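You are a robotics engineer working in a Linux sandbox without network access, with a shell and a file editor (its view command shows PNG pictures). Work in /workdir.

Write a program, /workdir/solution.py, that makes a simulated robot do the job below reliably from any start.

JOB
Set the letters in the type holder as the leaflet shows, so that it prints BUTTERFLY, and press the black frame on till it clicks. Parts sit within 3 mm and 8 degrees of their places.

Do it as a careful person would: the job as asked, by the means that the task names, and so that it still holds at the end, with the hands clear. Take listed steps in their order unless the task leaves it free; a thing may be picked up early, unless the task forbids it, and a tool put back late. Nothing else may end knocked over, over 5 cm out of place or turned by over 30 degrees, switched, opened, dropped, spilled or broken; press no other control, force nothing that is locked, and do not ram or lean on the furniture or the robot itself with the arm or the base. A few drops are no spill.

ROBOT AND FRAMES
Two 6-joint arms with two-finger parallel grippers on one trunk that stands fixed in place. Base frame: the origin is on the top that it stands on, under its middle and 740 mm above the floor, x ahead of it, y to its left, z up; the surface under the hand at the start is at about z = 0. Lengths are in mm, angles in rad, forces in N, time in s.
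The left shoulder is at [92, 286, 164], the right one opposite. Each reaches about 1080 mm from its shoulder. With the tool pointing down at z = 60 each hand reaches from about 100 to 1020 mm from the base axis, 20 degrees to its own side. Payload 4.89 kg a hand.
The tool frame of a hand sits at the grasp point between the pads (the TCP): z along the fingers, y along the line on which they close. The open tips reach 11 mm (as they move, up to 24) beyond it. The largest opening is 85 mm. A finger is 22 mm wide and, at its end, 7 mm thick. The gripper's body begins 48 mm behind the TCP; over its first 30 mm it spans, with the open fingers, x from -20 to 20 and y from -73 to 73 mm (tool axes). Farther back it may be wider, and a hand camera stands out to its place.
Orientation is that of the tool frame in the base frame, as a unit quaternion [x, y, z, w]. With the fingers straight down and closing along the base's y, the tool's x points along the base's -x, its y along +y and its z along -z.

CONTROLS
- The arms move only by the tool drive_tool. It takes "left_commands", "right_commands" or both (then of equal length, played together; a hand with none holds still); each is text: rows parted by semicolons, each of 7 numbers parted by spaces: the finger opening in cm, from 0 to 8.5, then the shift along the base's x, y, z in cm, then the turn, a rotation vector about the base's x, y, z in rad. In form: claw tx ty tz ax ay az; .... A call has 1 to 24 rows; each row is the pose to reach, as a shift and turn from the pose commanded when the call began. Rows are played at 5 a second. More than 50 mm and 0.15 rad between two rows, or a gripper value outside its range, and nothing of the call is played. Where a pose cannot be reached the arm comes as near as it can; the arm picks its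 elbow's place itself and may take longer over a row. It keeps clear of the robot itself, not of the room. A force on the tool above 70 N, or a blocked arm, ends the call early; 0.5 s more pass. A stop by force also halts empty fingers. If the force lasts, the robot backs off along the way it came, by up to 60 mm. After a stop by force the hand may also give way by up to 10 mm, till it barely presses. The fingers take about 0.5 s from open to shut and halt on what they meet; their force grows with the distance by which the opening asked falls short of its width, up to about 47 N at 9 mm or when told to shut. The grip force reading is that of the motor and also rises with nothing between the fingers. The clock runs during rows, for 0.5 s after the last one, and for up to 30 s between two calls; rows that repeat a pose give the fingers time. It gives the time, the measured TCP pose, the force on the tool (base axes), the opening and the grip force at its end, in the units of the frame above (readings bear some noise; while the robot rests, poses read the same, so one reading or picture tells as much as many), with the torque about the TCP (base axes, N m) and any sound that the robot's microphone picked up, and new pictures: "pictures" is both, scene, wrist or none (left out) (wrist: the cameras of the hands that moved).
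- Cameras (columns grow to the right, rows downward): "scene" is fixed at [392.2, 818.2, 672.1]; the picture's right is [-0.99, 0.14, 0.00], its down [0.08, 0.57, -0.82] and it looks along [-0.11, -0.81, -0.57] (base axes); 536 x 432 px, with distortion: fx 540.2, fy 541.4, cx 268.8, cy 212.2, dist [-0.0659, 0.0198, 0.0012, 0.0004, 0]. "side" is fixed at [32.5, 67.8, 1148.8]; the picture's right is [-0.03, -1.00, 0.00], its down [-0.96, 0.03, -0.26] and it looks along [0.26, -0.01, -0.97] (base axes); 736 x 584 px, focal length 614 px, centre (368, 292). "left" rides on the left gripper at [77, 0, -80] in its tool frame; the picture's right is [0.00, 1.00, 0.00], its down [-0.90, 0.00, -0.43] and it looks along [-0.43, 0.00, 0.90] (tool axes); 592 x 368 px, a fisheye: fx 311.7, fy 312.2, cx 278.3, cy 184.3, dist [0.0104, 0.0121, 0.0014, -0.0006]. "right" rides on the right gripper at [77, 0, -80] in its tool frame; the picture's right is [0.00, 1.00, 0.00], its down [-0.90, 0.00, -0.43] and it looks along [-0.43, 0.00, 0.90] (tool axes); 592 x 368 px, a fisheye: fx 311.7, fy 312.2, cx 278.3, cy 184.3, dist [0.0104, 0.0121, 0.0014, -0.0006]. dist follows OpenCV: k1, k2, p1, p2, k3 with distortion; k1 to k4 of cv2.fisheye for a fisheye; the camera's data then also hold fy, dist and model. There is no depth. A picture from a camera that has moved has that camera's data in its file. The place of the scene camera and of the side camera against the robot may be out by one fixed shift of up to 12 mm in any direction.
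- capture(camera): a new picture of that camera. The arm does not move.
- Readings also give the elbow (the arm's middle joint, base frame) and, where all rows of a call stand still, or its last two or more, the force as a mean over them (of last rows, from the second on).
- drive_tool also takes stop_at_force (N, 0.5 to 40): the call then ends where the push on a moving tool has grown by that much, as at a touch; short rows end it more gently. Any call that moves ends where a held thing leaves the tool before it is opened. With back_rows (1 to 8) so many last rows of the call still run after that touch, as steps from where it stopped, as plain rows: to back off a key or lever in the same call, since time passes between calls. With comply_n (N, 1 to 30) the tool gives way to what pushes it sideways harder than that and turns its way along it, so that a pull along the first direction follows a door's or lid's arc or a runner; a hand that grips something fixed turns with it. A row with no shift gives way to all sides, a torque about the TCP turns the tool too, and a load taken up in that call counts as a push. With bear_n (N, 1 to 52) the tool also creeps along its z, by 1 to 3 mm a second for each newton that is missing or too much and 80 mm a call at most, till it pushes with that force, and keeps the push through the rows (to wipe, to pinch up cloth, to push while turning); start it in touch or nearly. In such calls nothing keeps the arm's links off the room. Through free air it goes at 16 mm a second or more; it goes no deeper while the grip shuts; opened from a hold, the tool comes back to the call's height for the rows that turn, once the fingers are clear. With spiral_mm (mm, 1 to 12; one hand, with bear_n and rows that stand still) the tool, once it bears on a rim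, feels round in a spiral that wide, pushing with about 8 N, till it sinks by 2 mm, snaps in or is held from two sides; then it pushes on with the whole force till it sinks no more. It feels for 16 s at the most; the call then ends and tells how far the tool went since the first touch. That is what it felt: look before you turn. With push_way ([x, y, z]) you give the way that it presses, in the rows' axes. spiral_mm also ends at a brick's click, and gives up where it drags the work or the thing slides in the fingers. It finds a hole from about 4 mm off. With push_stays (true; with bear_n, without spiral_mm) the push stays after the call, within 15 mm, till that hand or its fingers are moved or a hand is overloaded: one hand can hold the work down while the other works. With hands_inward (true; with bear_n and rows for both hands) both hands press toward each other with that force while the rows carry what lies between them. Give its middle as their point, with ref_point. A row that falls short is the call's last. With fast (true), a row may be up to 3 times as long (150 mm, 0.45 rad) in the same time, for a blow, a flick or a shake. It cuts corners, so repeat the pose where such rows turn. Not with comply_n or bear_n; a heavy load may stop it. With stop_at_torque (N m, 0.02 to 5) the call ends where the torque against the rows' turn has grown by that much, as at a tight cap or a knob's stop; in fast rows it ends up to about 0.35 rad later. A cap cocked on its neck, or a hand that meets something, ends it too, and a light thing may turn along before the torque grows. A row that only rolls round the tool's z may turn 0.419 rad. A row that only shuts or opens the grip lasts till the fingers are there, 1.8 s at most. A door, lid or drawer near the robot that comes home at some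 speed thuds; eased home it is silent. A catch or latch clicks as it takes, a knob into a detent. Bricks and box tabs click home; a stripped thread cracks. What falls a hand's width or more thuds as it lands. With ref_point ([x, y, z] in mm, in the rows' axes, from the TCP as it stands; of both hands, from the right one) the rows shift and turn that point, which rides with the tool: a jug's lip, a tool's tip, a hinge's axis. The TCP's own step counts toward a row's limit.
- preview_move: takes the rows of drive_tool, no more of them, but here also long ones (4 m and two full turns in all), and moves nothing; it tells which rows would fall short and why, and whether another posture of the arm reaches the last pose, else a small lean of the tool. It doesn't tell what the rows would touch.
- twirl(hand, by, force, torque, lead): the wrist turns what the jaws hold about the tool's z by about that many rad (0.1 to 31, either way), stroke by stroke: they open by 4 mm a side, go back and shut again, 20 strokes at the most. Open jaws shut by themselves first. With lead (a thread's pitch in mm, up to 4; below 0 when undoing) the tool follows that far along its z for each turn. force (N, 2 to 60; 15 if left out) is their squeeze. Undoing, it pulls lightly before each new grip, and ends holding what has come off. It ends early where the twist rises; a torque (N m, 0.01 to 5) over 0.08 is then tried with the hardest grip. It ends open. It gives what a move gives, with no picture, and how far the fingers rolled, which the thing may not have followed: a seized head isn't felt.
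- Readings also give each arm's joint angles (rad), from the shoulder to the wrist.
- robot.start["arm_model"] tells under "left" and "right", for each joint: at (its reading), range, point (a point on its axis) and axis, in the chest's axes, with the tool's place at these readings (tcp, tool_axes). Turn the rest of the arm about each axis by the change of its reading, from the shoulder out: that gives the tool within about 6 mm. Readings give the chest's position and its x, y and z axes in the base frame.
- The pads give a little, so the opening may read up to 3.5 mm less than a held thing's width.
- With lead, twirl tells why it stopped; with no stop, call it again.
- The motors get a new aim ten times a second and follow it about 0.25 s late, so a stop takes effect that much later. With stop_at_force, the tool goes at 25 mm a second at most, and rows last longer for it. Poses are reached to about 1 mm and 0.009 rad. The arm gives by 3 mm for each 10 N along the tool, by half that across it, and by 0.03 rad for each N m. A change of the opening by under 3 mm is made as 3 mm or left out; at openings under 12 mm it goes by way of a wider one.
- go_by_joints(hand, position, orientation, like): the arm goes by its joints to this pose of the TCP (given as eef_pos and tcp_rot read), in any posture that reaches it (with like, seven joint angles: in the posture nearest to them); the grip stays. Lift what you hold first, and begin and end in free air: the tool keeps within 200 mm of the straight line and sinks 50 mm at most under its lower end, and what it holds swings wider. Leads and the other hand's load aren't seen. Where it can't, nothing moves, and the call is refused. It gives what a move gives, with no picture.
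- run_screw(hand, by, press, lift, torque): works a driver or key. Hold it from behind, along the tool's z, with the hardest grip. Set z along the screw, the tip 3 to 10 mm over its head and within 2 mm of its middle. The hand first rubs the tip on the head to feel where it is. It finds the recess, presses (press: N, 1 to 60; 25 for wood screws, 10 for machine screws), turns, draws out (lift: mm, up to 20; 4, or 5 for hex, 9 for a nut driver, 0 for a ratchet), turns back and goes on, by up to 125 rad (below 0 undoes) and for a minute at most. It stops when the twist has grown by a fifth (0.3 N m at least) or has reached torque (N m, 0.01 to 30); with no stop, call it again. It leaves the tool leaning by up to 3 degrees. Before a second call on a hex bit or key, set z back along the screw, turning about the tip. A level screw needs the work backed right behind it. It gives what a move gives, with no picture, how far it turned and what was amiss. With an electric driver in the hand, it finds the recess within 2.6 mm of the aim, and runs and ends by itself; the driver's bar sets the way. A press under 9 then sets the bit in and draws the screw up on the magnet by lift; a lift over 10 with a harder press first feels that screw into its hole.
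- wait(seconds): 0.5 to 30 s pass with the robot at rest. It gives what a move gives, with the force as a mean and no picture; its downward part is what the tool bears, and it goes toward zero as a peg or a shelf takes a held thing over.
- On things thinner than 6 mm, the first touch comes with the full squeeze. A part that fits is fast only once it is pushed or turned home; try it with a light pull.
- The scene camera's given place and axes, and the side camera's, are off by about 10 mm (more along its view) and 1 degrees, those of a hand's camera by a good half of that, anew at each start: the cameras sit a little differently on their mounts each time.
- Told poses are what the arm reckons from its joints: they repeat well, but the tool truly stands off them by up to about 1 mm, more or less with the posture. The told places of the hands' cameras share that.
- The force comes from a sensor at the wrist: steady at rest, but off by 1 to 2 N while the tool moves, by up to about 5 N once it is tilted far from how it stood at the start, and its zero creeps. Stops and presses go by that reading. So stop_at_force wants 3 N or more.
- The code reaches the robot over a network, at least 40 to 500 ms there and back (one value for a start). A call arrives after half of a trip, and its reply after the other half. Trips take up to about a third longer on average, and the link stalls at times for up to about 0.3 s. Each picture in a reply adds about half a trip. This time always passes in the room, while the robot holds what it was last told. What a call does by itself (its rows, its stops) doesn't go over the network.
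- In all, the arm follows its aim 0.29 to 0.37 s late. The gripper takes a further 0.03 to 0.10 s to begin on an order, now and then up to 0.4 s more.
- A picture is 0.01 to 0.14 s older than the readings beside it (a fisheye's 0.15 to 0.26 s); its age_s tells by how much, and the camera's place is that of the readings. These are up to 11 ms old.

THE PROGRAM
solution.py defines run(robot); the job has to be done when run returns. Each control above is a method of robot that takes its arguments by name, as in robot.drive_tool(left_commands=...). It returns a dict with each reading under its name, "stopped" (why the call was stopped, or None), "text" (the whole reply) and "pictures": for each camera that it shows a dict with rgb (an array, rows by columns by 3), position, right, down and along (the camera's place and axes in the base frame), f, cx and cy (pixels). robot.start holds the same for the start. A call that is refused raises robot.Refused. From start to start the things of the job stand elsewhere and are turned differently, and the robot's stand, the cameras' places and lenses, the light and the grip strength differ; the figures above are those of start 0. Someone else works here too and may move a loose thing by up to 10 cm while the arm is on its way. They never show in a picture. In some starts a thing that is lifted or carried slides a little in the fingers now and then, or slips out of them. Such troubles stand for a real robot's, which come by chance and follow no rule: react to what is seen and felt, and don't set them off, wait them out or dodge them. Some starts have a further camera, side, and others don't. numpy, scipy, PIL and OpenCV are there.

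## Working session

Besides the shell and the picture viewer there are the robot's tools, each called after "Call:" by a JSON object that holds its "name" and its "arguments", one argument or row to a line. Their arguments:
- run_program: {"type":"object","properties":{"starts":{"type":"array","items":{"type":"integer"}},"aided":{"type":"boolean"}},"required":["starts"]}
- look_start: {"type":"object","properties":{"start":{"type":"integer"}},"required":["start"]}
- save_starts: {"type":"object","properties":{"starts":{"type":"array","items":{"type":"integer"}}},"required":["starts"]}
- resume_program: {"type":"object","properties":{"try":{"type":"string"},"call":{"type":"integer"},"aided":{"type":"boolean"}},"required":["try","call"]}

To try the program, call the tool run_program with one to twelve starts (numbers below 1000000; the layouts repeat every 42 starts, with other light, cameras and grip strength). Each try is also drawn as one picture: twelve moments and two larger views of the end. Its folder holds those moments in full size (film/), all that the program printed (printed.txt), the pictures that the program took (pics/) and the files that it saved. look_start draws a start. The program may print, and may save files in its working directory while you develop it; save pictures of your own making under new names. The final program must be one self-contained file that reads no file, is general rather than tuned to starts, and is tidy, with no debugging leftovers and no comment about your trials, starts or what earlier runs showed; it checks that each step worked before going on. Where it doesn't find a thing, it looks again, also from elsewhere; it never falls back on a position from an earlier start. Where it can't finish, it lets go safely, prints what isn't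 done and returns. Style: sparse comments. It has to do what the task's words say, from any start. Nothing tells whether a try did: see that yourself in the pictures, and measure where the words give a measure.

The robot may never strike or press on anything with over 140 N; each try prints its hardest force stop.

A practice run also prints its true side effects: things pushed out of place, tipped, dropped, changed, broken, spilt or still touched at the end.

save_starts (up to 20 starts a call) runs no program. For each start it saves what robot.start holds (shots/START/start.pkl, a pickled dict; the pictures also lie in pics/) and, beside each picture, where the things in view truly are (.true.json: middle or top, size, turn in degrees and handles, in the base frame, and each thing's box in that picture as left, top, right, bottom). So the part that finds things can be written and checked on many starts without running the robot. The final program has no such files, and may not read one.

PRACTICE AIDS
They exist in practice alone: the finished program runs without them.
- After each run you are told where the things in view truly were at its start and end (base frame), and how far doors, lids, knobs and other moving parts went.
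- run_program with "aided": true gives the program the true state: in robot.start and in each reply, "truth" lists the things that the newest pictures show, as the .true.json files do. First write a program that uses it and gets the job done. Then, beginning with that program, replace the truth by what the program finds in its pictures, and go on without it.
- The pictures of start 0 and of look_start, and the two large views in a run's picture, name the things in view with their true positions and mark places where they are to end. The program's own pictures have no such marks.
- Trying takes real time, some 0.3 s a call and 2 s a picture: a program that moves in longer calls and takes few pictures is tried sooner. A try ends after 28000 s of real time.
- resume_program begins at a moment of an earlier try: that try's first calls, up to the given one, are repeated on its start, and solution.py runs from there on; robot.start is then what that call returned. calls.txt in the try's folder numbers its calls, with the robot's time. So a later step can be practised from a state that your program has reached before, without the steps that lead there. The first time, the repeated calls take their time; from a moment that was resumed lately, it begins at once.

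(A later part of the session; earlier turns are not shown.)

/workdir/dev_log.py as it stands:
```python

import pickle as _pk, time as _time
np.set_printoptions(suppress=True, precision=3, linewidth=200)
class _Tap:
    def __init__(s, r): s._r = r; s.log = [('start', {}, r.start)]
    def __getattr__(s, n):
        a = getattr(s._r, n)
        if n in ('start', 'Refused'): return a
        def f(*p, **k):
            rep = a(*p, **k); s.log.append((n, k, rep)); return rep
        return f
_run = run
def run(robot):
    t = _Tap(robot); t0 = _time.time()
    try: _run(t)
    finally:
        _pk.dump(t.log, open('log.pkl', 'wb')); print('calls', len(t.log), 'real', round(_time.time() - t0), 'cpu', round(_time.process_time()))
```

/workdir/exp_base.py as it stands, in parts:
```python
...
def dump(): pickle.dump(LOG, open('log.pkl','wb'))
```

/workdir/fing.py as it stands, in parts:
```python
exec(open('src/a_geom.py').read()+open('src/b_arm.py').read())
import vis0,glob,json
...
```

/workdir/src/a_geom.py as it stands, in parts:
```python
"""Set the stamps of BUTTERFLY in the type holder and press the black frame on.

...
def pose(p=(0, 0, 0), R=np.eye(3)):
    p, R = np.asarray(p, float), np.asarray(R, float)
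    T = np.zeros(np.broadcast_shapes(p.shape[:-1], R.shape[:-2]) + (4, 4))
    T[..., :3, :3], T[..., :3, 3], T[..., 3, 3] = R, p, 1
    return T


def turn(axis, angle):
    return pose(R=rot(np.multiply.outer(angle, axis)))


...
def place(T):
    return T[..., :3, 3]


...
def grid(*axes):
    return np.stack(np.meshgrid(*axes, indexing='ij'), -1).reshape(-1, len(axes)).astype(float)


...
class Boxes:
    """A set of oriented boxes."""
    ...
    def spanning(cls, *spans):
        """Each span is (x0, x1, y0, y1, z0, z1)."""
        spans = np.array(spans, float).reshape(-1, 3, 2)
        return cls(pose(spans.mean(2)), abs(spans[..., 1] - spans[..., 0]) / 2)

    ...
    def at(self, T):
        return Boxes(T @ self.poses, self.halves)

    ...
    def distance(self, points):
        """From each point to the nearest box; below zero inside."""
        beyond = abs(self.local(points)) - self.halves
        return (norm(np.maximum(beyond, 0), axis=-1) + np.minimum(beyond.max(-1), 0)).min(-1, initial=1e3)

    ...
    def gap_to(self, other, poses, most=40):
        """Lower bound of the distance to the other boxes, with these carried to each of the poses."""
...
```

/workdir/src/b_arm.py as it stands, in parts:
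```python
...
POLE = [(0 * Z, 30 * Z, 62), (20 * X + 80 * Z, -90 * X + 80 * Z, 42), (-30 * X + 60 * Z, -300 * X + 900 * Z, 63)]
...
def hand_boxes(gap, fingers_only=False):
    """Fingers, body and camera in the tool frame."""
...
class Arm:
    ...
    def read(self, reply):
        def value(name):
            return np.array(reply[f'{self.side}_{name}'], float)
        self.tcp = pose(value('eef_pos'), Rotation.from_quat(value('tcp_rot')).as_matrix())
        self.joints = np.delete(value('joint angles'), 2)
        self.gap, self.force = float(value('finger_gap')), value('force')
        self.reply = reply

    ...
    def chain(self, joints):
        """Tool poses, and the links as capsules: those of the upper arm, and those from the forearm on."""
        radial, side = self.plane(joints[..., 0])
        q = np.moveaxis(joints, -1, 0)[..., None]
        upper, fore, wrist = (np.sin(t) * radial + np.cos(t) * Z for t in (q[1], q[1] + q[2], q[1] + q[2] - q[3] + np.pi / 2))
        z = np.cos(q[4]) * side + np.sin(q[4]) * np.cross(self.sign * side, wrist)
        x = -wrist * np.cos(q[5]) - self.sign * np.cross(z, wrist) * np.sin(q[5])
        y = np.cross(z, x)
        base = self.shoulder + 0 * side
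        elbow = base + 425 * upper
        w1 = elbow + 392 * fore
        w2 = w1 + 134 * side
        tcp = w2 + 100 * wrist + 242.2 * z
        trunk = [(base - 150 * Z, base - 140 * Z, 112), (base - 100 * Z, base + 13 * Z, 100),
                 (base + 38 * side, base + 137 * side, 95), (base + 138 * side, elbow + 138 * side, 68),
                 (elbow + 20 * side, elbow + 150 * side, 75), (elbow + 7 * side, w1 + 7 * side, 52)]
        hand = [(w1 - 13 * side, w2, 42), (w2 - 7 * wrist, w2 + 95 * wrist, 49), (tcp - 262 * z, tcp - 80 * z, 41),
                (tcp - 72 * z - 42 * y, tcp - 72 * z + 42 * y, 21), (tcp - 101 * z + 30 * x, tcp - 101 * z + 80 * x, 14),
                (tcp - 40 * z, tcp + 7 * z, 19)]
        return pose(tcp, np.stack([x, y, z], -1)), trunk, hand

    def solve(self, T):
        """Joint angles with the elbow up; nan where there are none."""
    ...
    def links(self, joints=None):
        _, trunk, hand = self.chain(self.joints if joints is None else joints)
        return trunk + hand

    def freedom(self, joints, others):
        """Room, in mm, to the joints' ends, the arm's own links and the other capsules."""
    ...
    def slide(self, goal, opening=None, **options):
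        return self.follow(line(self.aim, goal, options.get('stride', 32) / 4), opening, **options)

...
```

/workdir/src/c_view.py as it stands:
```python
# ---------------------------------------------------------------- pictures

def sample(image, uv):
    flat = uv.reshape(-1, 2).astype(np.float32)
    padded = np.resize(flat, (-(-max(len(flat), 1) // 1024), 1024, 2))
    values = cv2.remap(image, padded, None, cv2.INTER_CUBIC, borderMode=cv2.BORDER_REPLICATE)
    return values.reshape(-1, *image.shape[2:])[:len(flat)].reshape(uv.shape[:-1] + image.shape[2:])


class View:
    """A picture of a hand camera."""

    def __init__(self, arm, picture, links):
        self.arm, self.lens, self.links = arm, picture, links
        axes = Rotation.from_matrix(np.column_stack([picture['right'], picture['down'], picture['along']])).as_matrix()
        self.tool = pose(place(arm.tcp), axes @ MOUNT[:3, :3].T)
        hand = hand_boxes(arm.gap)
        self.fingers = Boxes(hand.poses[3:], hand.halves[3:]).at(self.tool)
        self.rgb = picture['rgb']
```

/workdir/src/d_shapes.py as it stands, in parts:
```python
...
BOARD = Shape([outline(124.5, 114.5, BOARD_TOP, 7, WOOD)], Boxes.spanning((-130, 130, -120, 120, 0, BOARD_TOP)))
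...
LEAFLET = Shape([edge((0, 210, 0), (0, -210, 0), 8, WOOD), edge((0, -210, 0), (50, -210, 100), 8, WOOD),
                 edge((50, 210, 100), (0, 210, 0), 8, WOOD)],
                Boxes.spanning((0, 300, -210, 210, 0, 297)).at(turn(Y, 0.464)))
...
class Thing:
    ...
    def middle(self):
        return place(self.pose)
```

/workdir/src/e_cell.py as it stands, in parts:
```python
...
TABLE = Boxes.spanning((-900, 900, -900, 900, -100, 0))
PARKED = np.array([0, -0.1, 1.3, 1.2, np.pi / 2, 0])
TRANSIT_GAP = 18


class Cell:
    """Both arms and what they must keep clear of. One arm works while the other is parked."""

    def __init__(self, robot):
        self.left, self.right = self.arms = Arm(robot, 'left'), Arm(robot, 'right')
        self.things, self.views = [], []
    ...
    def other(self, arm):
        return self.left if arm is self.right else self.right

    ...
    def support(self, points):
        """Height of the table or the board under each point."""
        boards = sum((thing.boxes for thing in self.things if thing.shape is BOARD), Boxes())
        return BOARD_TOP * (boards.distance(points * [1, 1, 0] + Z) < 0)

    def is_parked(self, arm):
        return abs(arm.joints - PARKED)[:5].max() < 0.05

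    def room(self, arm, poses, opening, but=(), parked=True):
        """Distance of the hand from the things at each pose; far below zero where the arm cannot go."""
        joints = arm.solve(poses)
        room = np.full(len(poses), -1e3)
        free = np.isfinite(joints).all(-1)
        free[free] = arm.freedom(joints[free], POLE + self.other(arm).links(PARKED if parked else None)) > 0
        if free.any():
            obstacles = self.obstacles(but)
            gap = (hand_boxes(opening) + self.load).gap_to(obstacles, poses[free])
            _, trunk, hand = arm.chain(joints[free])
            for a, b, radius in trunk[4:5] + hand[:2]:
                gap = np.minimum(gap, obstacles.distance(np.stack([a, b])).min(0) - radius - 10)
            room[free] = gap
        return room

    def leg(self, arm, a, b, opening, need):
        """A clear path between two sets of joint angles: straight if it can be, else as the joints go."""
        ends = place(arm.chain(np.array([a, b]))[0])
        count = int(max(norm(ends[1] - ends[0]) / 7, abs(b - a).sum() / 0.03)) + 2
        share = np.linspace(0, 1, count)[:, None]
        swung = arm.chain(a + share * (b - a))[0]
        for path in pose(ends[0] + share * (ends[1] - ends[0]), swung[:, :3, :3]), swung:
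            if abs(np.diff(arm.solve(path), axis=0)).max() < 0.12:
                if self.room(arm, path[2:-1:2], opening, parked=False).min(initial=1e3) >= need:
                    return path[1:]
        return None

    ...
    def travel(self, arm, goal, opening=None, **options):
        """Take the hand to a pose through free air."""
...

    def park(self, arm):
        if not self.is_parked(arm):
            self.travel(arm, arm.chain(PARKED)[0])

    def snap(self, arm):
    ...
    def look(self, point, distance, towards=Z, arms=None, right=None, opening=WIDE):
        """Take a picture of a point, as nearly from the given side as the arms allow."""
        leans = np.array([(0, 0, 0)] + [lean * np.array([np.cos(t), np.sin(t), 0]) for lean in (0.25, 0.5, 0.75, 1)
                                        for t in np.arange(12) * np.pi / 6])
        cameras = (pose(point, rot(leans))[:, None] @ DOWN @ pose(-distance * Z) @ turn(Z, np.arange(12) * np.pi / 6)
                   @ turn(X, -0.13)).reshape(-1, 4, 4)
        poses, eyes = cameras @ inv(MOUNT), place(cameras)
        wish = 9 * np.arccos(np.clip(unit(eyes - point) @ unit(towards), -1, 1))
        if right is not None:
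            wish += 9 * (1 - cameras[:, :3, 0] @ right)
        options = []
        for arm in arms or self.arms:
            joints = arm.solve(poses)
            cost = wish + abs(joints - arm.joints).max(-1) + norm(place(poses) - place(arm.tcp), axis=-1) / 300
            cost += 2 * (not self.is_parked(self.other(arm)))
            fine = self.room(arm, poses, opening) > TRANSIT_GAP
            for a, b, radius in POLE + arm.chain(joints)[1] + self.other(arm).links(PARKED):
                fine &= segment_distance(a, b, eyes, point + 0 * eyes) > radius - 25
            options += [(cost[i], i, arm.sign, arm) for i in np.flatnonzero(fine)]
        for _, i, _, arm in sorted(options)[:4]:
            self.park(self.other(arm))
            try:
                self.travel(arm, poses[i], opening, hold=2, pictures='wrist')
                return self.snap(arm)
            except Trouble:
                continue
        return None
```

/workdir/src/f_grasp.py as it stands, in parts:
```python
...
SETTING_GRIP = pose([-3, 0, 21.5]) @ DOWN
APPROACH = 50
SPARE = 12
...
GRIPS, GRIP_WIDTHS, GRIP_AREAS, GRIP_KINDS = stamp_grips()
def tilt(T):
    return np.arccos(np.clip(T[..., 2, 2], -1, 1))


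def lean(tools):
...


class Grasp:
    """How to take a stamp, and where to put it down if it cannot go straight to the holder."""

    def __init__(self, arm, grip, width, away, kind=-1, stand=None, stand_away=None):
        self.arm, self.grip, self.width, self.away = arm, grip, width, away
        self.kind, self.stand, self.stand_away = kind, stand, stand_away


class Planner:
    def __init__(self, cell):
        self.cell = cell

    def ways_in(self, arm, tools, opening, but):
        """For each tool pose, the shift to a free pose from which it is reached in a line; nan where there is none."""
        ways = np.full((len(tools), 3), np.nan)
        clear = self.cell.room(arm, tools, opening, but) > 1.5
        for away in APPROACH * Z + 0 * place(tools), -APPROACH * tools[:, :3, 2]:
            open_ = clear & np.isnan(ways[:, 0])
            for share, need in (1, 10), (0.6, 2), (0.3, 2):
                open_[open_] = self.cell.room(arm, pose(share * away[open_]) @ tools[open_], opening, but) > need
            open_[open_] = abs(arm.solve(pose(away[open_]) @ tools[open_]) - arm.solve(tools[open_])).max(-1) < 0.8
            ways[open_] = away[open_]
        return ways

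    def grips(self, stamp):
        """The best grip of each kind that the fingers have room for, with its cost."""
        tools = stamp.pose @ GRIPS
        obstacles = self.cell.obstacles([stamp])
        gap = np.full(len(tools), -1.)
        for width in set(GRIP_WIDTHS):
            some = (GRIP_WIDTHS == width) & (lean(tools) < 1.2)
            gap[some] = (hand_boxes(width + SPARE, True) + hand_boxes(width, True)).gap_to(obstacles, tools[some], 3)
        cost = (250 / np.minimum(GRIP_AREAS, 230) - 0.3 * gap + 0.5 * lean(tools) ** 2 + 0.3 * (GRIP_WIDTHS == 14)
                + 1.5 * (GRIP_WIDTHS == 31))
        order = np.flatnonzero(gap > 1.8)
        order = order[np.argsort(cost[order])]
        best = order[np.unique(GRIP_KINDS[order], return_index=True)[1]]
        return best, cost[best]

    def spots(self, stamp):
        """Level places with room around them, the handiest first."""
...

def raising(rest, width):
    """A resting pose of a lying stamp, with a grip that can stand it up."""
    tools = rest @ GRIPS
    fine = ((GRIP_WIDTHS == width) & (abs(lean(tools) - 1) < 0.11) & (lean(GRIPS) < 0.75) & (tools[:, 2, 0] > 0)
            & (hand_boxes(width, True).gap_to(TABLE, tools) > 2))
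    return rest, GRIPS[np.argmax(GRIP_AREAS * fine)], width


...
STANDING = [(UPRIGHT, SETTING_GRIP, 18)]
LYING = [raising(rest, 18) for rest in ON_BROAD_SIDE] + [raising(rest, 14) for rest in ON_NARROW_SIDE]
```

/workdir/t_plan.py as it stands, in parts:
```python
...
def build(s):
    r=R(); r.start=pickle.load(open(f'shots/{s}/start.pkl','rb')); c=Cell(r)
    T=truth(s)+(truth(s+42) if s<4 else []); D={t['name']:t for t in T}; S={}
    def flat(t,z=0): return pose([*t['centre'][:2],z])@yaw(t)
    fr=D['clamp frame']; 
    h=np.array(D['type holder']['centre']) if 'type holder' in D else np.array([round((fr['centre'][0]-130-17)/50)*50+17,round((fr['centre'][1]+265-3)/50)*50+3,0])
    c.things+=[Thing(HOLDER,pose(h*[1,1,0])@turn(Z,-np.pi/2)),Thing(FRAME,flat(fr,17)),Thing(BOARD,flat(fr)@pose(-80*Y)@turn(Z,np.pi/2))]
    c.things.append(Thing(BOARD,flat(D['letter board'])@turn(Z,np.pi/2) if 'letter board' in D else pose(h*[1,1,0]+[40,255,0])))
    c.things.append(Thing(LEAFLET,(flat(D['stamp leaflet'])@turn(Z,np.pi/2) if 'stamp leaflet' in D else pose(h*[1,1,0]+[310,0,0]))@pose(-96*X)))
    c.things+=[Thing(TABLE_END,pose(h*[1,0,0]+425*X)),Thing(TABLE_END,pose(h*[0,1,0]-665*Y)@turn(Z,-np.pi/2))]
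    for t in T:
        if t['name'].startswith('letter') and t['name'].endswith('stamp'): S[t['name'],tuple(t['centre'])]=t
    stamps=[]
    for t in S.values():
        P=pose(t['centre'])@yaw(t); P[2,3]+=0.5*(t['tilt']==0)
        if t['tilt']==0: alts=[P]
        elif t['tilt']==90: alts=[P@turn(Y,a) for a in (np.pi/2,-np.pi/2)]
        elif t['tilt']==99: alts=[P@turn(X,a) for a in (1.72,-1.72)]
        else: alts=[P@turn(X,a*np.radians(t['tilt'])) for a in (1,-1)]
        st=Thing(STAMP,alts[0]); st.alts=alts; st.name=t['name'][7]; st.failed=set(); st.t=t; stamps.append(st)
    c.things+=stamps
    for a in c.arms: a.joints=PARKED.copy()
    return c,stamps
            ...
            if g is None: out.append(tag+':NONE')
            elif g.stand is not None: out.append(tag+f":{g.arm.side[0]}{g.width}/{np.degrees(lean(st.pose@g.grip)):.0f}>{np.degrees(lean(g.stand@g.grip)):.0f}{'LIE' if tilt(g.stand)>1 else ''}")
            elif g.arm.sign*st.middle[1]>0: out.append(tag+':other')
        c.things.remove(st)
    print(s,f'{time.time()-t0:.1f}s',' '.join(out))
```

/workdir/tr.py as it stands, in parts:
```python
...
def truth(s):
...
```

```bash
cd /workdir && python3 - <<'E'
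s=open('src/b_arm.py').read()
s=s.replace("base - 140 * Z, 112)","base - 140 * Z, 95)").replace("base + 13 * Z, 100)","base + 13 * Z, 97)")
open('src/b_arm.py','w').write(s)
s=open('src/e_cell.py').read()
s=s.replace("""PARKED = np.array([0, -0.1, 1.3, 1.2, np.pi / 2, 0])
TRANSIT_GAP = 18
""","""TRANSIT_GAP = 18
BEARINGS = (0.7, 1.4, 0, -0.5)


def parked(bearing=BEARINGS[0]):
    \"\"\"Joint angles of an arm that stands up out of the way.\"\"\"
    return np.array([bearing, -0.05, 0.55, 0.5, np.pi / 2, 0])
""")
s=s.replace("""        return abs(arm.joints - PARKED)[:5].max() < 0.05

    def room(self, arm, poses, opening, but=(), parked=True):
        \"\"\"Distance of the hand from the things at each pose; far below zero where the arm cannot go.\"\"\"
""","""        return abs(arm.joints - parked())[1:5].max() < 0.05

    def room(self, arm, poses, opening, but=(), idle=None):
        \"\"\"Distance of the hand from the things at each pose; far below zero where the arm cannot go.

        The other arm is taken to have the joint angles idle, or else to stay as it is.
        \"\"\"
""").replace("links(PARKED if parked else None)","links(idle)").replace(", parked=False)",")")
s=s.replace("""    def park(self, arm):
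        if not self.is_parked(arm):
            self.travel(arm, arm.chain(PARKED)[0])
""","""    def park(self, arm, joints):
        if abs(arm.joints - joints)[:5].max() > 0.05:
            self.travel(arm, arm.chain(np.append(joints[:5], np.clip(arm.joints[5], -1.5, 1.5)))[0])
""")
s=s.replace("fine = self.room(arm, poses, opening) >","fine = self.room(arm, poses, opening, idle=parked()) >").replace("links(PARKED)","links(parked())").replace("self.park(self.other(arm))","self.park(self.other(arm), parked())")
open('src/e_cell.py','w').write(s)
s=open('src/f_grasp.py').read()
i=s.index("class Grasp:"); j=s.index("def raising(")
s=s[:i]+'''class Grasp:
    """How to take a stamp, and where to put it down if it cannot go straight to the holder."""

    def __init__(self, arm, bearing, grip, width, away, kind):
        self.arm, self.idle, self.grip, self.width, self.away = arm, parked(bearing), grip, width, away
        self.name = arm.side, bearing, kind
        self.stand = self.stand_away = None


class Planner:
    def __init__(self, cell):
        self.cell = cell

    def ways_in(self, arm, idle, tools, opening, but):
        """For each tool pose, the shift to a free pose from which it is reached in a line; nan where there is none."""
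        ways = np.full((len(tools), 3), np.nan)
        clear = self.cell.room(arm, tools, opening, but, idle) > 1.5
        for away in APPROACH * Z + 0 * place(tools), -APPROACH * tools[:, :3, 2]:
            left = clear & np.isnan(ways[:, 0])
            for share, need in (1, 10), (0.6, 2), (0.3, 2):
                left[left] = self.cell.room(arm, pose(share * away[left]) @ tools[left], opening, but, idle) > need
            left[left] = abs(arm.solve(pose(away[left]) @ tools[left]) - arm.solve(tools[left])).max(-1) < 0.8
            ways[left] = away[left]
        return ways

    def strain(self, arm, idle, tools):
        """A cost for coming close to the robot itself."""
        return np.maximum(0, 22 - arm.freedom(arm.solve(tools), POLE + self.cell.other(arm).links(idle))) / 12

    def grips(self, stamp):
        """The best grip of each kind that the fingers have room for, with its cost."""
        tools = stamp.pose @ GRIPS
        obstacles = self.cell.obstacles([stamp])
        gap = np.full(len(tools), -1.)
        for width in set(GRIP_WIDTHS):
            some = (GRIP_WIDTHS == width) & (lean(tools) < 1.2)
            gap[some] = (hand_boxes(width + SPARE, True) + hand_boxes(width, True)).gap_to(obstacles, tools[some], 3)
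        cost = (250 / np.minimum(GRIP_AREAS, 230) - 0.3 * gap + 0.5 * lean(tools) ** 2 + 0.3 * (GRIP_WIDTHS == 14)
                + 1.5 * (GRIP_WIDTHS == 31))
        order = np.flatnonzero(gap > 1.8)
        order = order[np.argsort(cost[order])]
        best = order[np.unique(GRIP_KINDS[order], return_index=True)[1]]
        return best, cost[best]

    def spots(self, stamp):
        """Level places with room around them, the handiest first."""
        points = grid(np.arange(150, 520, 20), np.arange(-400, 401, 20), [0])
        corners = self.cell.support(points[:, None] + grid([-32, 32], [-32, 32], [0]))
        points[:, 2] = corners.max(1)
        others = [thing for thing in self.cell.things if thing is not stamp and thing.shape is not BOARD]
        room = sum((thing.boxes for thing in others), Boxes()).distance(points + 15 * Z)
        reach = np.min([norm((points - arm.shoulder)[:, :2], axis=1) for arm in self.cell.arms], 0)
        cost = (norm(points - stamp.middle, axis=1) / 400 - np.minimum(room, 90) / 40 - np.minimum(reach, 400) / 100
                - 0.4 * (points[:, 2] > 0))
        chosen = []
        for i in np.argsort(cost):
            if np.ptp(corners[i]) == 0 and room[i] > 40 and all(norm(points[i] - p) > 50 for p in chosen):
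                chosen.append(points[i])
        return np.array(chosen[:10]).reshape(-1, 3)

    def stands(self, stamp, rests):
        """Poses to put the stamp down in, from which an arm can go on with it, with a cost for each arm."""
        spots = self.spots(stamp)
        stands, costs = [], []
        for rest, onward, width in rests:
            poses = (pose(spots)[:, None] @ turn(Z, np.arange(12) * np.pi / 6) @ rest).reshape(-1, 4, 4)
            able = np.array([np.isfinite(self.ways_in(arm, parked(), poses @ onward, width + SPARE + 8, [stamp])[:, 0])
                             & (self.strain(arm, parked(), poses @ onward) == 0) for arm in self.cell.arms])
            rank = np.repeat(np.arange(len(spots)), 12) * 0.1
            stands.append(poses[able.any(0)])
            costs.append((rank + ~able)[:, able.any(0)])
        return np.concatenate(stands), dict(zip(self.cell.arms, np.hstack(costs)))

    def options(self, stamp, grips, widths, kinds, costs):
        """Those of the grips that an arm can come in for, the cheapest first."""
        near, far = sorted(self.cell.arms, key=lambda arm: arm.sign * stamp.middle[1] + 120 * self.cell.is_parked(arm))
        setups = [(near, BEARINGS[0], 0)] + [(far, bearing, 0.4 + 0.1 * i) for i, bearing in enumerate(BEARINGS)]
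        options = []
        for (arm, bearing, extra), width in itertools.product(setups, set(widths)):
            some = np.flatnonzero(widths == width)
            tools = stamp.pose @ grips[some]
            ways = self.ways_in(arm, parked(bearing), tools, width + SPARE, [stamp])
            total = costs[some] + extra + self.strain(arm, parked(bearing), tools)
            options += [(cost, Grasp(arm, bearing, grips[i], width, away, kinds[i]))
                        for i, away, cost in zip(some, ways, total) if np.isfinite(away[0])]
        return [(cost, grasp) for cost, grasp in sorted(options, key=lambda option: option[0]) if grasp.name not in stamp.failed]

    def plan(self, stamp):
        """Straight to the holder if it can be; else stand it up at a free spot; else lay it down at one."""
        if tilt(stamp.pose) < 0.6:
            for cost, grasp in self.options(stamp, SETTING_GRIP[None], np.array([18]), [-1], np.zeros(1)):
                if cost < 1.7:
                    return grasp
        best, cost = self.grips(stamp)
        options = self.options(stamp, GRIPS[best], GRIP_WIDTHS[best], GRIP_KINDS[best], cost)
        for rests in (STANDING, LYING) if options else ():
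            stands, stand_cost = self.stands(stamp, rests)
            for _, grasp in options:
                arm, tools = grasp.arm, stands @ grasp.grip
                some = np.flatnonzero(lean(tools) < 1.15)
                ways = self.ways_in(arm, grasp.idle, tools[some], grasp.width + SPARE, [stamp])
                some, ways = some[np.isfinite(ways[:, 0])], ways[np.isfinite(ways[:, 0])]
                if len(some):
                    swing = abs(arm.solve(tools[some]) - arm.solve(stamp.pose @ grasp.grip)).max(-1)
                    j = np.argmin(stand_cost[arm][some] + 0.3 * swing + 2 * self.strain(arm, grasp.idle, tools[some]))
                    grasp.stand, grasp.stand_away = stands[some[j]], ways[j]
                    return grasp
        return None


'''+s[j:]
open('src/f_grasp.py','w').write(s)
s=open('t_plan.py').read()
s=s.replace("PARKED.copy()","parked()").replace("""out.append(tag+f":{g.arm.side[0]}{g.width}""","""out.append(tag+f":{g.arm.side[0]}{g.name[1]} s{P.strain(g.arm,g.idle,st.pose@g.grip):.1f} {g.width}""").replace("""            elif g.arm.sign*st.middle[1]>0: out.append(tag+':other')\n""","")
open('t_plan.py','w').write(s)
E
time python3 t_plan.py 4 6 7 11 19 21 23 26 31 32 34 40
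```

```text
22818 1.362104892730713
4 7.0s r(154,223 T90):NONE r(154,223 T90):l0.7 s0.0 18/60>30 l(138,183 T90):r0.7 s0.0 18/50>40 l(138,183 T90):l0.7 s0.0 18/30>60
6 2.9s u(162,-354 T0):r0.7 s0.9 18/50>50
7 12.3s b(228,353 T0):r0.7 s0.0 18/10>10 u(56,-225 T0):r0.7 s0.0 18/30>30 r(94,283 T99):l0.7 s0.0 31/41>41LIE r(94,283 T99):r0.7 s0.0 14/39>60 l(174,334 T0):r0.7 s0.0 18/20>20 y(437,297 T99):l0.7 s0.0 14/9>9LIE y(437,297 T99):r0.7 s0.0 14/39>60
11 6.8s u(143,-344 T0):r0.7 s1.7 18/40>40 r(200,353 T90):r0.7 s0.0 18/20>20LIE r(200,353 T90):l0.7 s0.0 18/50>40 y(456,263 T23):l0.7 s0.0 14/3>20
19 13.4s u(212,-337 T17):r0.7 s0.0 14/33>50 e(511,303 T90):l0.7 s0.0 18/60>30 e(511,303 T90):l0.7 s0.0 31/0>0LIE f(209,-299 T90):l1.4 s1.1 18/30>60 f(209,-299 T90):l0.7 s0.0 18/20>20LIE y(514,78 T90):NONE y(514,78 T90):NONE
21 5.2s b(513,46 T90):NONE b(513,46 T90):l0.7 s0.0 18/50>40 u(144,-351 T0):NONE e(441,287 T0):l0.7 s0.0 14/0>0 f(149,-304 T0):r0.7 s0.0 18/50>50
23 18.6s u(123,-272 T90):l1.4 s0.8 18/0>0LIE u(123,-272 T90):l1.4 s0.0 18/0>0LIE e(284,112 T90):l0.7 s0.0 18/0>0LIE e(284,112 T90):l0.7 s0.0 31/0>0LIE
26 8.9s u(179,-447 T0):r0.7 s0.9 18/50>50 y(529,268 T99):l0.7 s0.0 14/9>9LIE y(529,268 T99):l0.7 s0.0 14/39>60
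31 11.8s u(18,-278 T0):r0.7 s0.0 18/40>40 t(219,380 T99):r0.7 s0.0 14/39>60 t(219,380 T99):r0.7 s0.0 31/9>9LIE f(161,-280 T90):l1.4 s0.0 18/30>60 f(161,-280 T90):l0.7 s0.0 18/50>40
32 4.4s u(84,-308 T0):r0.7 s1.3 14/40>40 t(451,-243 T0):r0.7 s0.0 18/10>10 l(224,364 T0):l0.7 s0.0 18/30>30
34 5.5s u(171,-390 T0):r0.7 s1.2 14/50>50 t(440,-301 T20):r0.7 s0.0 14/0>20 t(440,-301 T20):r0.7 s0.0 14/0>20 f(180,-235 T0):r0.7 s0.0 18/30>30
40 16.2s b(463,221 T90):l0.7 s0.0 18/0>0LIE b(463,221 T90):l0.7 s0.0 18/30>30LIE u(37,-309 T0):r0.7 s1.6 18/40>40 l(148,92 T90):l0.7 s0.0 18/60>30 l(148,92 T90):l0.7 s0.0 18/0>0LIE
real	1m54.378s
user	1m53.748s
sys	0m0.248s
```

```bash
cd /workdir && cat > exp1.py <<'E'
class Blob:
    def __init__(s,b): s.boxes=b; s.shape=None
def run(robot):
    c=Cell(robot)
    truth={}
    def take(rep):
        for t in rep.get('truth') or []:
            if isinstance(t,dict): truth[(t['name'],tuple(t['centre']))]=t
    take(robot.start)
    c.things=[Blob(Boxes.spanning((0,750,-600,700,0,70),(-900,900,-900,-580,0,1200),(690,900,-900,900,0,1200))),Blob(Boxes.spanning((0,300,-450,450,0,296)).at(pose(390*X)@turn(Y,0.464)))]
    for a in c.arms:
        a.slide(pose(max(0,350-place(a.tcp)[2])*Z)@a.aim)
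    def look(*a,**k):
        v=c.look(np.array(a[0],float),*a[1:],**k)
        if v is None: print('no view',a); return
        take(v.arm.reply)
    R=[c.right]; L=[c.left]
    look((330,-320,0),400,arms=R,right=Y)
    look((330,0,0),400,arms=R,right=Y)
    T={k[0]:t for k,t in truth.items()}
    lf=T['stamp leaflet']; h=np.array(T['type holder']['centre'])
    c.things=[Blob(Boxes.spanning((0,750,-600,700,0,45),(-900,900,-900,h[1]-660,0,1200),(h[0]+410,900,-900,900,0,1200),(-900,900,h[1]+670,900,0,1200))),Thing(LEAFLET,pose([*lf['centre'][:2],0])@turn(Z,np.radians(lf['yaw']+90))@pose(-98*X))]
    for arms,s in ((R,-1),(L,1)):
        if s>0: look((330,300,0),400,arms=L,right=Y)
        for r in (s*X,Y,-s*X): look(h,190,arms=arms,right=r)
        for p in [(170,170),(170,340),(0,340),(0,170),(-170,170),(-170,340)]+[(-170*s,0)]:
            look((max(110,h[0]+p[0]),h[1]+p[1]*s,15),235,arms=arms)
        for k,t in list(truth.items()):
            if k[0].endswith('stamp') and (t['centre'][1]-h[1])*s>0 and (t['tilt'] or k[0][7] in 'bru'):
                look(t['centre'],160,arms=arms)
                if t['tilt']>50:
                    a=np.radians(t['yaw']+90*(t['tilt']>95)); d=np.array([np.cos(a),np.sin(a),0])
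                    look(t['centre'],160,arms=arms,towards=d+Z); look(t['centre'],160,arms=arms,towards=Z-d)
    _pk.dump(list(truth.values()),open('truth.pkl','wb'))
E
sed -i 's/hand = hand_boxes(arm.gap)$/self.fingers = hand_boxes(arm.gap, True).at(self.tool)/; /self.fingers = Boxes(hand.poses/d' src/c_view.py
cat src/a_geom.py src/b_arm.py src/c_view.py src/d_shapes.py src/e_cell.py exp1.py dev_log.py > solution.py; python3 -c "import solution"
```

```text
(no output)
```

Call:
{"name": "run_program", "arguments": {
  "starts": [43,45,49,52],
  "aided": true
}}

```text
start 43: the program ran to its end; ended at 116 s after 39 calls; force stops 0; side effects: none; picture: runs/013_start43/film.png
truly, at the start (base frame, mm): letter b stamp middle [308.0, 444.0, 19.0], turned 18.0 degrees; letter u stamp middle [93.0, -207.0, 15.0], turned -178.0 degrees; letter t stamp middle [84.0, 221.0, 15.0], turned 93.0 degrees; letter t stamp middle [270.0, -115.0, 23.0], turned -27.0 degrees; letter e stamp middle [363.0, 277.0, 23.0], turned 74.0 degrees; letter r stamp middle [199.0, 206.0, 23.0], turned -57.0 degrees; letter f stamp middle [143.0, -82.0, 11.0], turned 65.0 degrees; letter l stamp middle [206.0, 301.0, 23.0], turned 47.0 degrees; letter y stamp middle [331.0, 323.0, 23.0], turned 52.0 degrees; clamp frame middle [392.0, -220.0, 21.0], turned -92.0 degrees; stamp leaflet middle [568.0, 95.0, 133.0], turned -89.0 degrees; floral fabric middle [337.0, 580.0, 24.0], its own corners [[270.0, 670.0, 5.0], [211.0, 574.0, 0.0], [350.0, 491.0, 26.0], [460.0, 493.0, 1.0]], 23% lying open; journal leaflet middle [539.0, 989.0, 93.0], turned -90.0 degrees; type holder middle [267.0, 53.0, 16.0], turned -90.0 degrees; letter v stamp middle [300.0, -156.0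, 23.0], turned -87.0 degrees; letter p stamp middle [307.0, 238.0, 23.0], turned -83.0 degrees
truly, at the end (base frame, mm): letter b stamp middle [308.0, 444.0, 19.0], turned 18.0 degrees; letter u stamp middle [93.0, -207.0, 15.0], turned -178.0 degrees; letter t stamp middle [84.0, 221.0, 15.0], turned 93.0 degrees; letter t stamp middle [270.0, -115.0, 23.0], turned -27.0 degrees; letter e stamp middle [363.0, 277.0, 23.0], turned 74.0 degrees; letter r stamp middle [199.0, 206.0, 23.0], turned -57.0 degrees; letter f stamp middle [143.0, -82.0, 11.0], turned 65.0 degrees; letter l stamp middle [206.0, 301.0, 23.0], turned 47.0 degrees; letter y stamp middle [331.0, 323.0, 23.0], turned 52.0 degrees; clamp frame middle [392.0, -220.0, 21.0], turned -92.0 degrees; letter p stamp middle [307.0, 238.0, 23.0], turned -83.0 degrees; letter board middle [307.0, 308.0, 4.0], turned -90.0 degrees; type holder middle [267.0, 53.0, 16.0], turned -90.0 degrees; letter a stamp middle [307.0, 378.0, 23.0], turned -90.0 degrees; stamp leaflet middle [568.0, 95.0, 133.0], turned -89.0 degrees; letter v stamp middle [300.0, -156.0, 23.0], turned -87.0 degrees
no view ((110, np.float64(393.0), 15), 235)
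calls 40 real 124 cpu 2

start 45: the program ran to its end; ended at 150 s after 55 calls; force stops 0; side effects: none; picture: runs/013_start45/film.png
truly, at the start (base frame, mm): letter b stamp middle [374.0, 46.0, 23.0], turned 39.0 degrees; letter u stamp middle [188.0, -373.0, 15.0], turned 70.0 degrees; letter t stamp middle [256.0, 20.0, 7.0], turned -34.0 degrees; letter t stamp middle [476.0, -225.0, 7.0], turned -118.0 degrees; letter e stamp middle [480.0, 11.0, 7.0], turned 88.0 degrees; letter r stamp middle [246.0, 92.0, 23.0], turned 17.0 degrees; letter f stamp middle [243.0, -306.0, 23.0], turned 79.0 degrees; letter l stamp middle [148.0, 26.0, 15.0], turned 9.0 degrees; letter y stamp middle [345.0, 127.0, 23.0], turned -90.0 degrees; clamp frame middle [444.0, -368.0, 21.0], turned -91.0 degrees; stamp leaflet middle [630.0, -107.0, 133.0], turned -91.0 degrees; letter p stamp middle [364.0, 90.0, 23.0], turned -89.0 degrees; letter a stamp middle [378.0, 230.0, 23.0], turned -96.0 degrees; letter board middle [371.0, 160.0, 4.0], turned -96.0 degrees; type holder middle [317.0, -97.0, 16.0], turned -90.0 degrees; type board middle [364.0, -367.0, 9.0], turned -91.0 degrees
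truly, at the end (base frame, mm): letter b stamp middle [374.0, 46.0, 23.0], turned 39.0 degrees; letter u stamp middle [188.0, -373.0, 15.0], turned 70.0 degrees; letter t stamp middle [256.0, 20.0, 7.0], turned -34.0 degrees; letter t stamp middle [476.0, -225.0, 7.0], turned -118.0 degrees; letter e stamp middle [480.0, 11.0, 7.0], turned 88.0 degrees; letter r stamp middle [246.0, 92.0, 23.0], turned 17.0 degrees; letter f stamp middle [243.0, -306.0, 23.0], turned 79.0 degrees; letter l stamp middle [148.0, 26.0, 15.0], turned 9.0 degrees; letter y stamp middle [345.0, 127.0, 23.0], turned -90.0 degrees; clamp frame middle [444.0, -368.0, 21.0], turned -91.0 degrees; letter p stamp middle [364.0, 90.0, 23.0], turned -89.0 degrees; letter board middle [371.0, 160.0, 4.0], turned -96.0 degrees; letter a stamp middle [378.0, 230.0, 23.0], turned -96.0 degrees; type holder middle [317.0, -97.0, 16.0], turned -90.0 degrees; floral fabric middle [386.0, 430.0, 24.0], its own corners [[320.0, 520.0, 5.0], [261.0, 424.0, 0.0], [400.0, 341.0, 26.0], [510.0, 343.0, 1.0]], 23% lying open; stamp leaflet middle [630.0, -107.0, 133.0], turned -91.0 degrees
calls 56 real 159 cpu 3

start 49: the program ran to its end; ended at 134 s after 38 calls; force stops 0; side effects: none; picture: runs/013_start49/film.png
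truly, at the start (base frame, mm): letter b stamp middle [228.0, 353.0, 23.0], turned -116.0 degrees; letter u stamp middle [56.0, -225.0, 15.0], turned 80.0 degrees; letter t stamp middle [182.0, 265.0, 23.0], turned -159.0 degrees; letter t stamp middle [369.0, -133.0, 23.0], turned -12.0 degrees; letter e stamp middle [347.0, 214.0, 23.0], turned 109.0 degrees; letter r stamp middle [94.0, 283.0, 11.0], turned -96.0 degrees; letter f stamp middle [79.0, -113.0, 15.0], turned 140.0 degrees; letter l stamp middle [174.0, 334.0, 23.0], turned 101.0 degrees; letter y stamp middle [437.0, 297.0, 11.0], turned 92.0 degrees; clamp frame middle [323.0, -228.0, 21.0], turned -89.0 degrees; stamp leaflet middle [522.0, 8.0, 133.0], turned -89.0 degrees; floral fabric middle [287.0, 580.0, 24.0], its own corners [[220.0, 670.0, 5.0], [161.0, 574.0, 0.0], [300.0, 491.0, 26.0], [410.0, 493.0, 1.0]], 23% lying open; type holder middle [217.0, 53.0, 16.0], turned -90.0 degrees; letter p stamp middle [270.0, 222.0, 23.0], turned -81.0 degrees; journal leaflet middle [489.0, 989.0, 93.0], turned -90.0 degrees; letter v stamp middle [227.0, -170.0, 23.0], turned -84.0 degrees
truly, at the end (base frame, mm): letter b stamp middle [228.0, 353.0, 23.0], turned -116.0 degrees; letter u stamp middle [56.0, -225.0, 15.0], turned 80.0 degrees; letter t stamp middle [182.0, 265.0, 23.0], turned -159.0 degrees; letter t stamp middle [369.0, -133.0, 23.0], turned -12.0 degrees; letter e stamp middle [347.0, 214.0, 23.0], turned 109.0 degrees; letter r stamp middle [94.0, 283.0, 11.0], turned -96.0 degrees; letter f stamp middle [79.0, -113.0, 15.0], turned 140.0 degrees; letter l stamp middle [174.0, 334.0, 23.0], turned 101.0 degrees; letter y stamp middle [437.0, 297.0, 11.0], turned 92.0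 degrees; clamp frame middle [323.0, -228.0, 21.0], turned -89.0 degrees; letter board middle [269.0, 292.0, 4.0], turned -88.0 degrees; letter a stamp middle [267.0, 362.0, 23.0], turned -88.0 degrees; letter p stamp middle [270.0, 222.0, 23.0], turned -81.0 degrees; floral fabric middle [287.0, 580.0, 24.0], its own corners [[220.0, 670.0, 5.0], [161.0, 574.0, 0.0], [300.0, 491.0, 26.0], [410.0, 493.0, 1.0]], 23% lying open; stamp leaflet middle [522.0, 8.0, 133.0], turned -89.0 degrees; type holder middle [217.0, 53.0, 16.0], turned -90.0 degrees
no view ((110, np.float64(393.0), 15), 235)
calls 39 real 134 cpu 2

start 52: the program ran to its end; ended at 147 s after 51 calls; force stops 0; side effects: none; picture: runs/013_start52/film.png
truly, at the start (base frame, mm): letter b stamp middle [423.0, 392.0, 23.0], turned -32.0 degrees; letter u stamp middle [276.0, -320.0, 23.0], turned -58.0 degrees; letter t stamp middle [218.0, 358.0, 7.0], turned 3.0 degrees; letter t stamp middle [504.0, -134.0, 7.0], turned 25.0 degrees; letter e stamp middle [391.0, 314.0, 23.0], turned 2.0 degrees; letter r stamp middle [144.0, 142.0, 15.0], turned -89.0 degrees; letter f stamp middle [205.0, -205.0, 7.0], turned -103.0 degrees; letter l stamp middle [94.0, 198.0, 15.0], turned 166.0 degrees; letter y stamp middle [339.0, 138.0, 7.0], turned 35.0 degrees; clamp frame middle [441.0, -222.0, 21.0], turned -86.0 degrees; floral fabric middle [387.0, 530.0, 24.0], its own corners [[320.0, 620.0, 5.0], [261.0, 524.0, 0.0], [400.0, 441.0, 26.0], [510.0, 443.0, 1.0]], 23% lying open; stamp leaflet middle [629.0, -2.0, 133.0], turned -89.0 degrees; letter a stamp middle [376.0, 351.0, 23.0], turned -98.0 degrees; type holder middle [317.0, 3.0, 16.0], turned -90.0 degrees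; letter v stamp middle [342.0, -169.0, 23.0], turned -81.0 degrees; letter p stamp middle [357.0, 213.0, 23.0], turned -91.0 degrees
truly, at the end (base frame, mm): letter b stamp middle [423.0, 392.0, 23.0], turned -32.0 degrees; letter u stamp middle [276.0, -320.0, 23.0], turned -58.0 degrees; letter t stamp middle [218.0, 358.0, 7.0], turned 3.0 degrees; letter t stamp middle [504.0, -134.0, 7.0], turned 25.0 degrees; letter e stamp middle [391.0, 314.0, 23.0], turned 2.0 degrees; letter r stamp middle [144.0, 142.0, 15.0], turned -89.0 degrees; letter f stamp middle [205.0, -205.0, 7.0], turned -103.0 degrees; letter l stamp middle [94.0, 198.0, 15.0], turned 166.0 degrees; letter y stamp middle [339.0, 138.0, 7.0], turned 35.0 degrees; clamp frame middle [441.0, -222.0, 21.0], turned -86.0 degrees; letter p stamp middle [357.0, 213.0, 23.0], turned -91.0 degrees; type holder middle [317.0, 3.0, 16.0], turned -90.0 degrees; letter board middle [366.0, 282.0, 4.0], turned -98.0 degrees; letter a stamp middle [376.0, 351.0, 23.0], turned -98.0 degrees; letter v stamp middle [342.0, -169.0, 23.0], turned -81.0 degrees; stamp leaflet middle [629.0, -2.0, 133.0], turned -89.0 degrees
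calls 52 real 156 cpu 3
```

```bash
cd /workdir; ls runs; du -sh runs; df -h /workdir | tail -1
```

```text
002_start1
005_start0
006_start0
007_start0
008_start0
009_start0
010_start1
011_start1
012_start0
013_start43
013_start45
013_start49
013_start52
341M	runs
/dev/vda        252G  2.0G   80G   3% /
```

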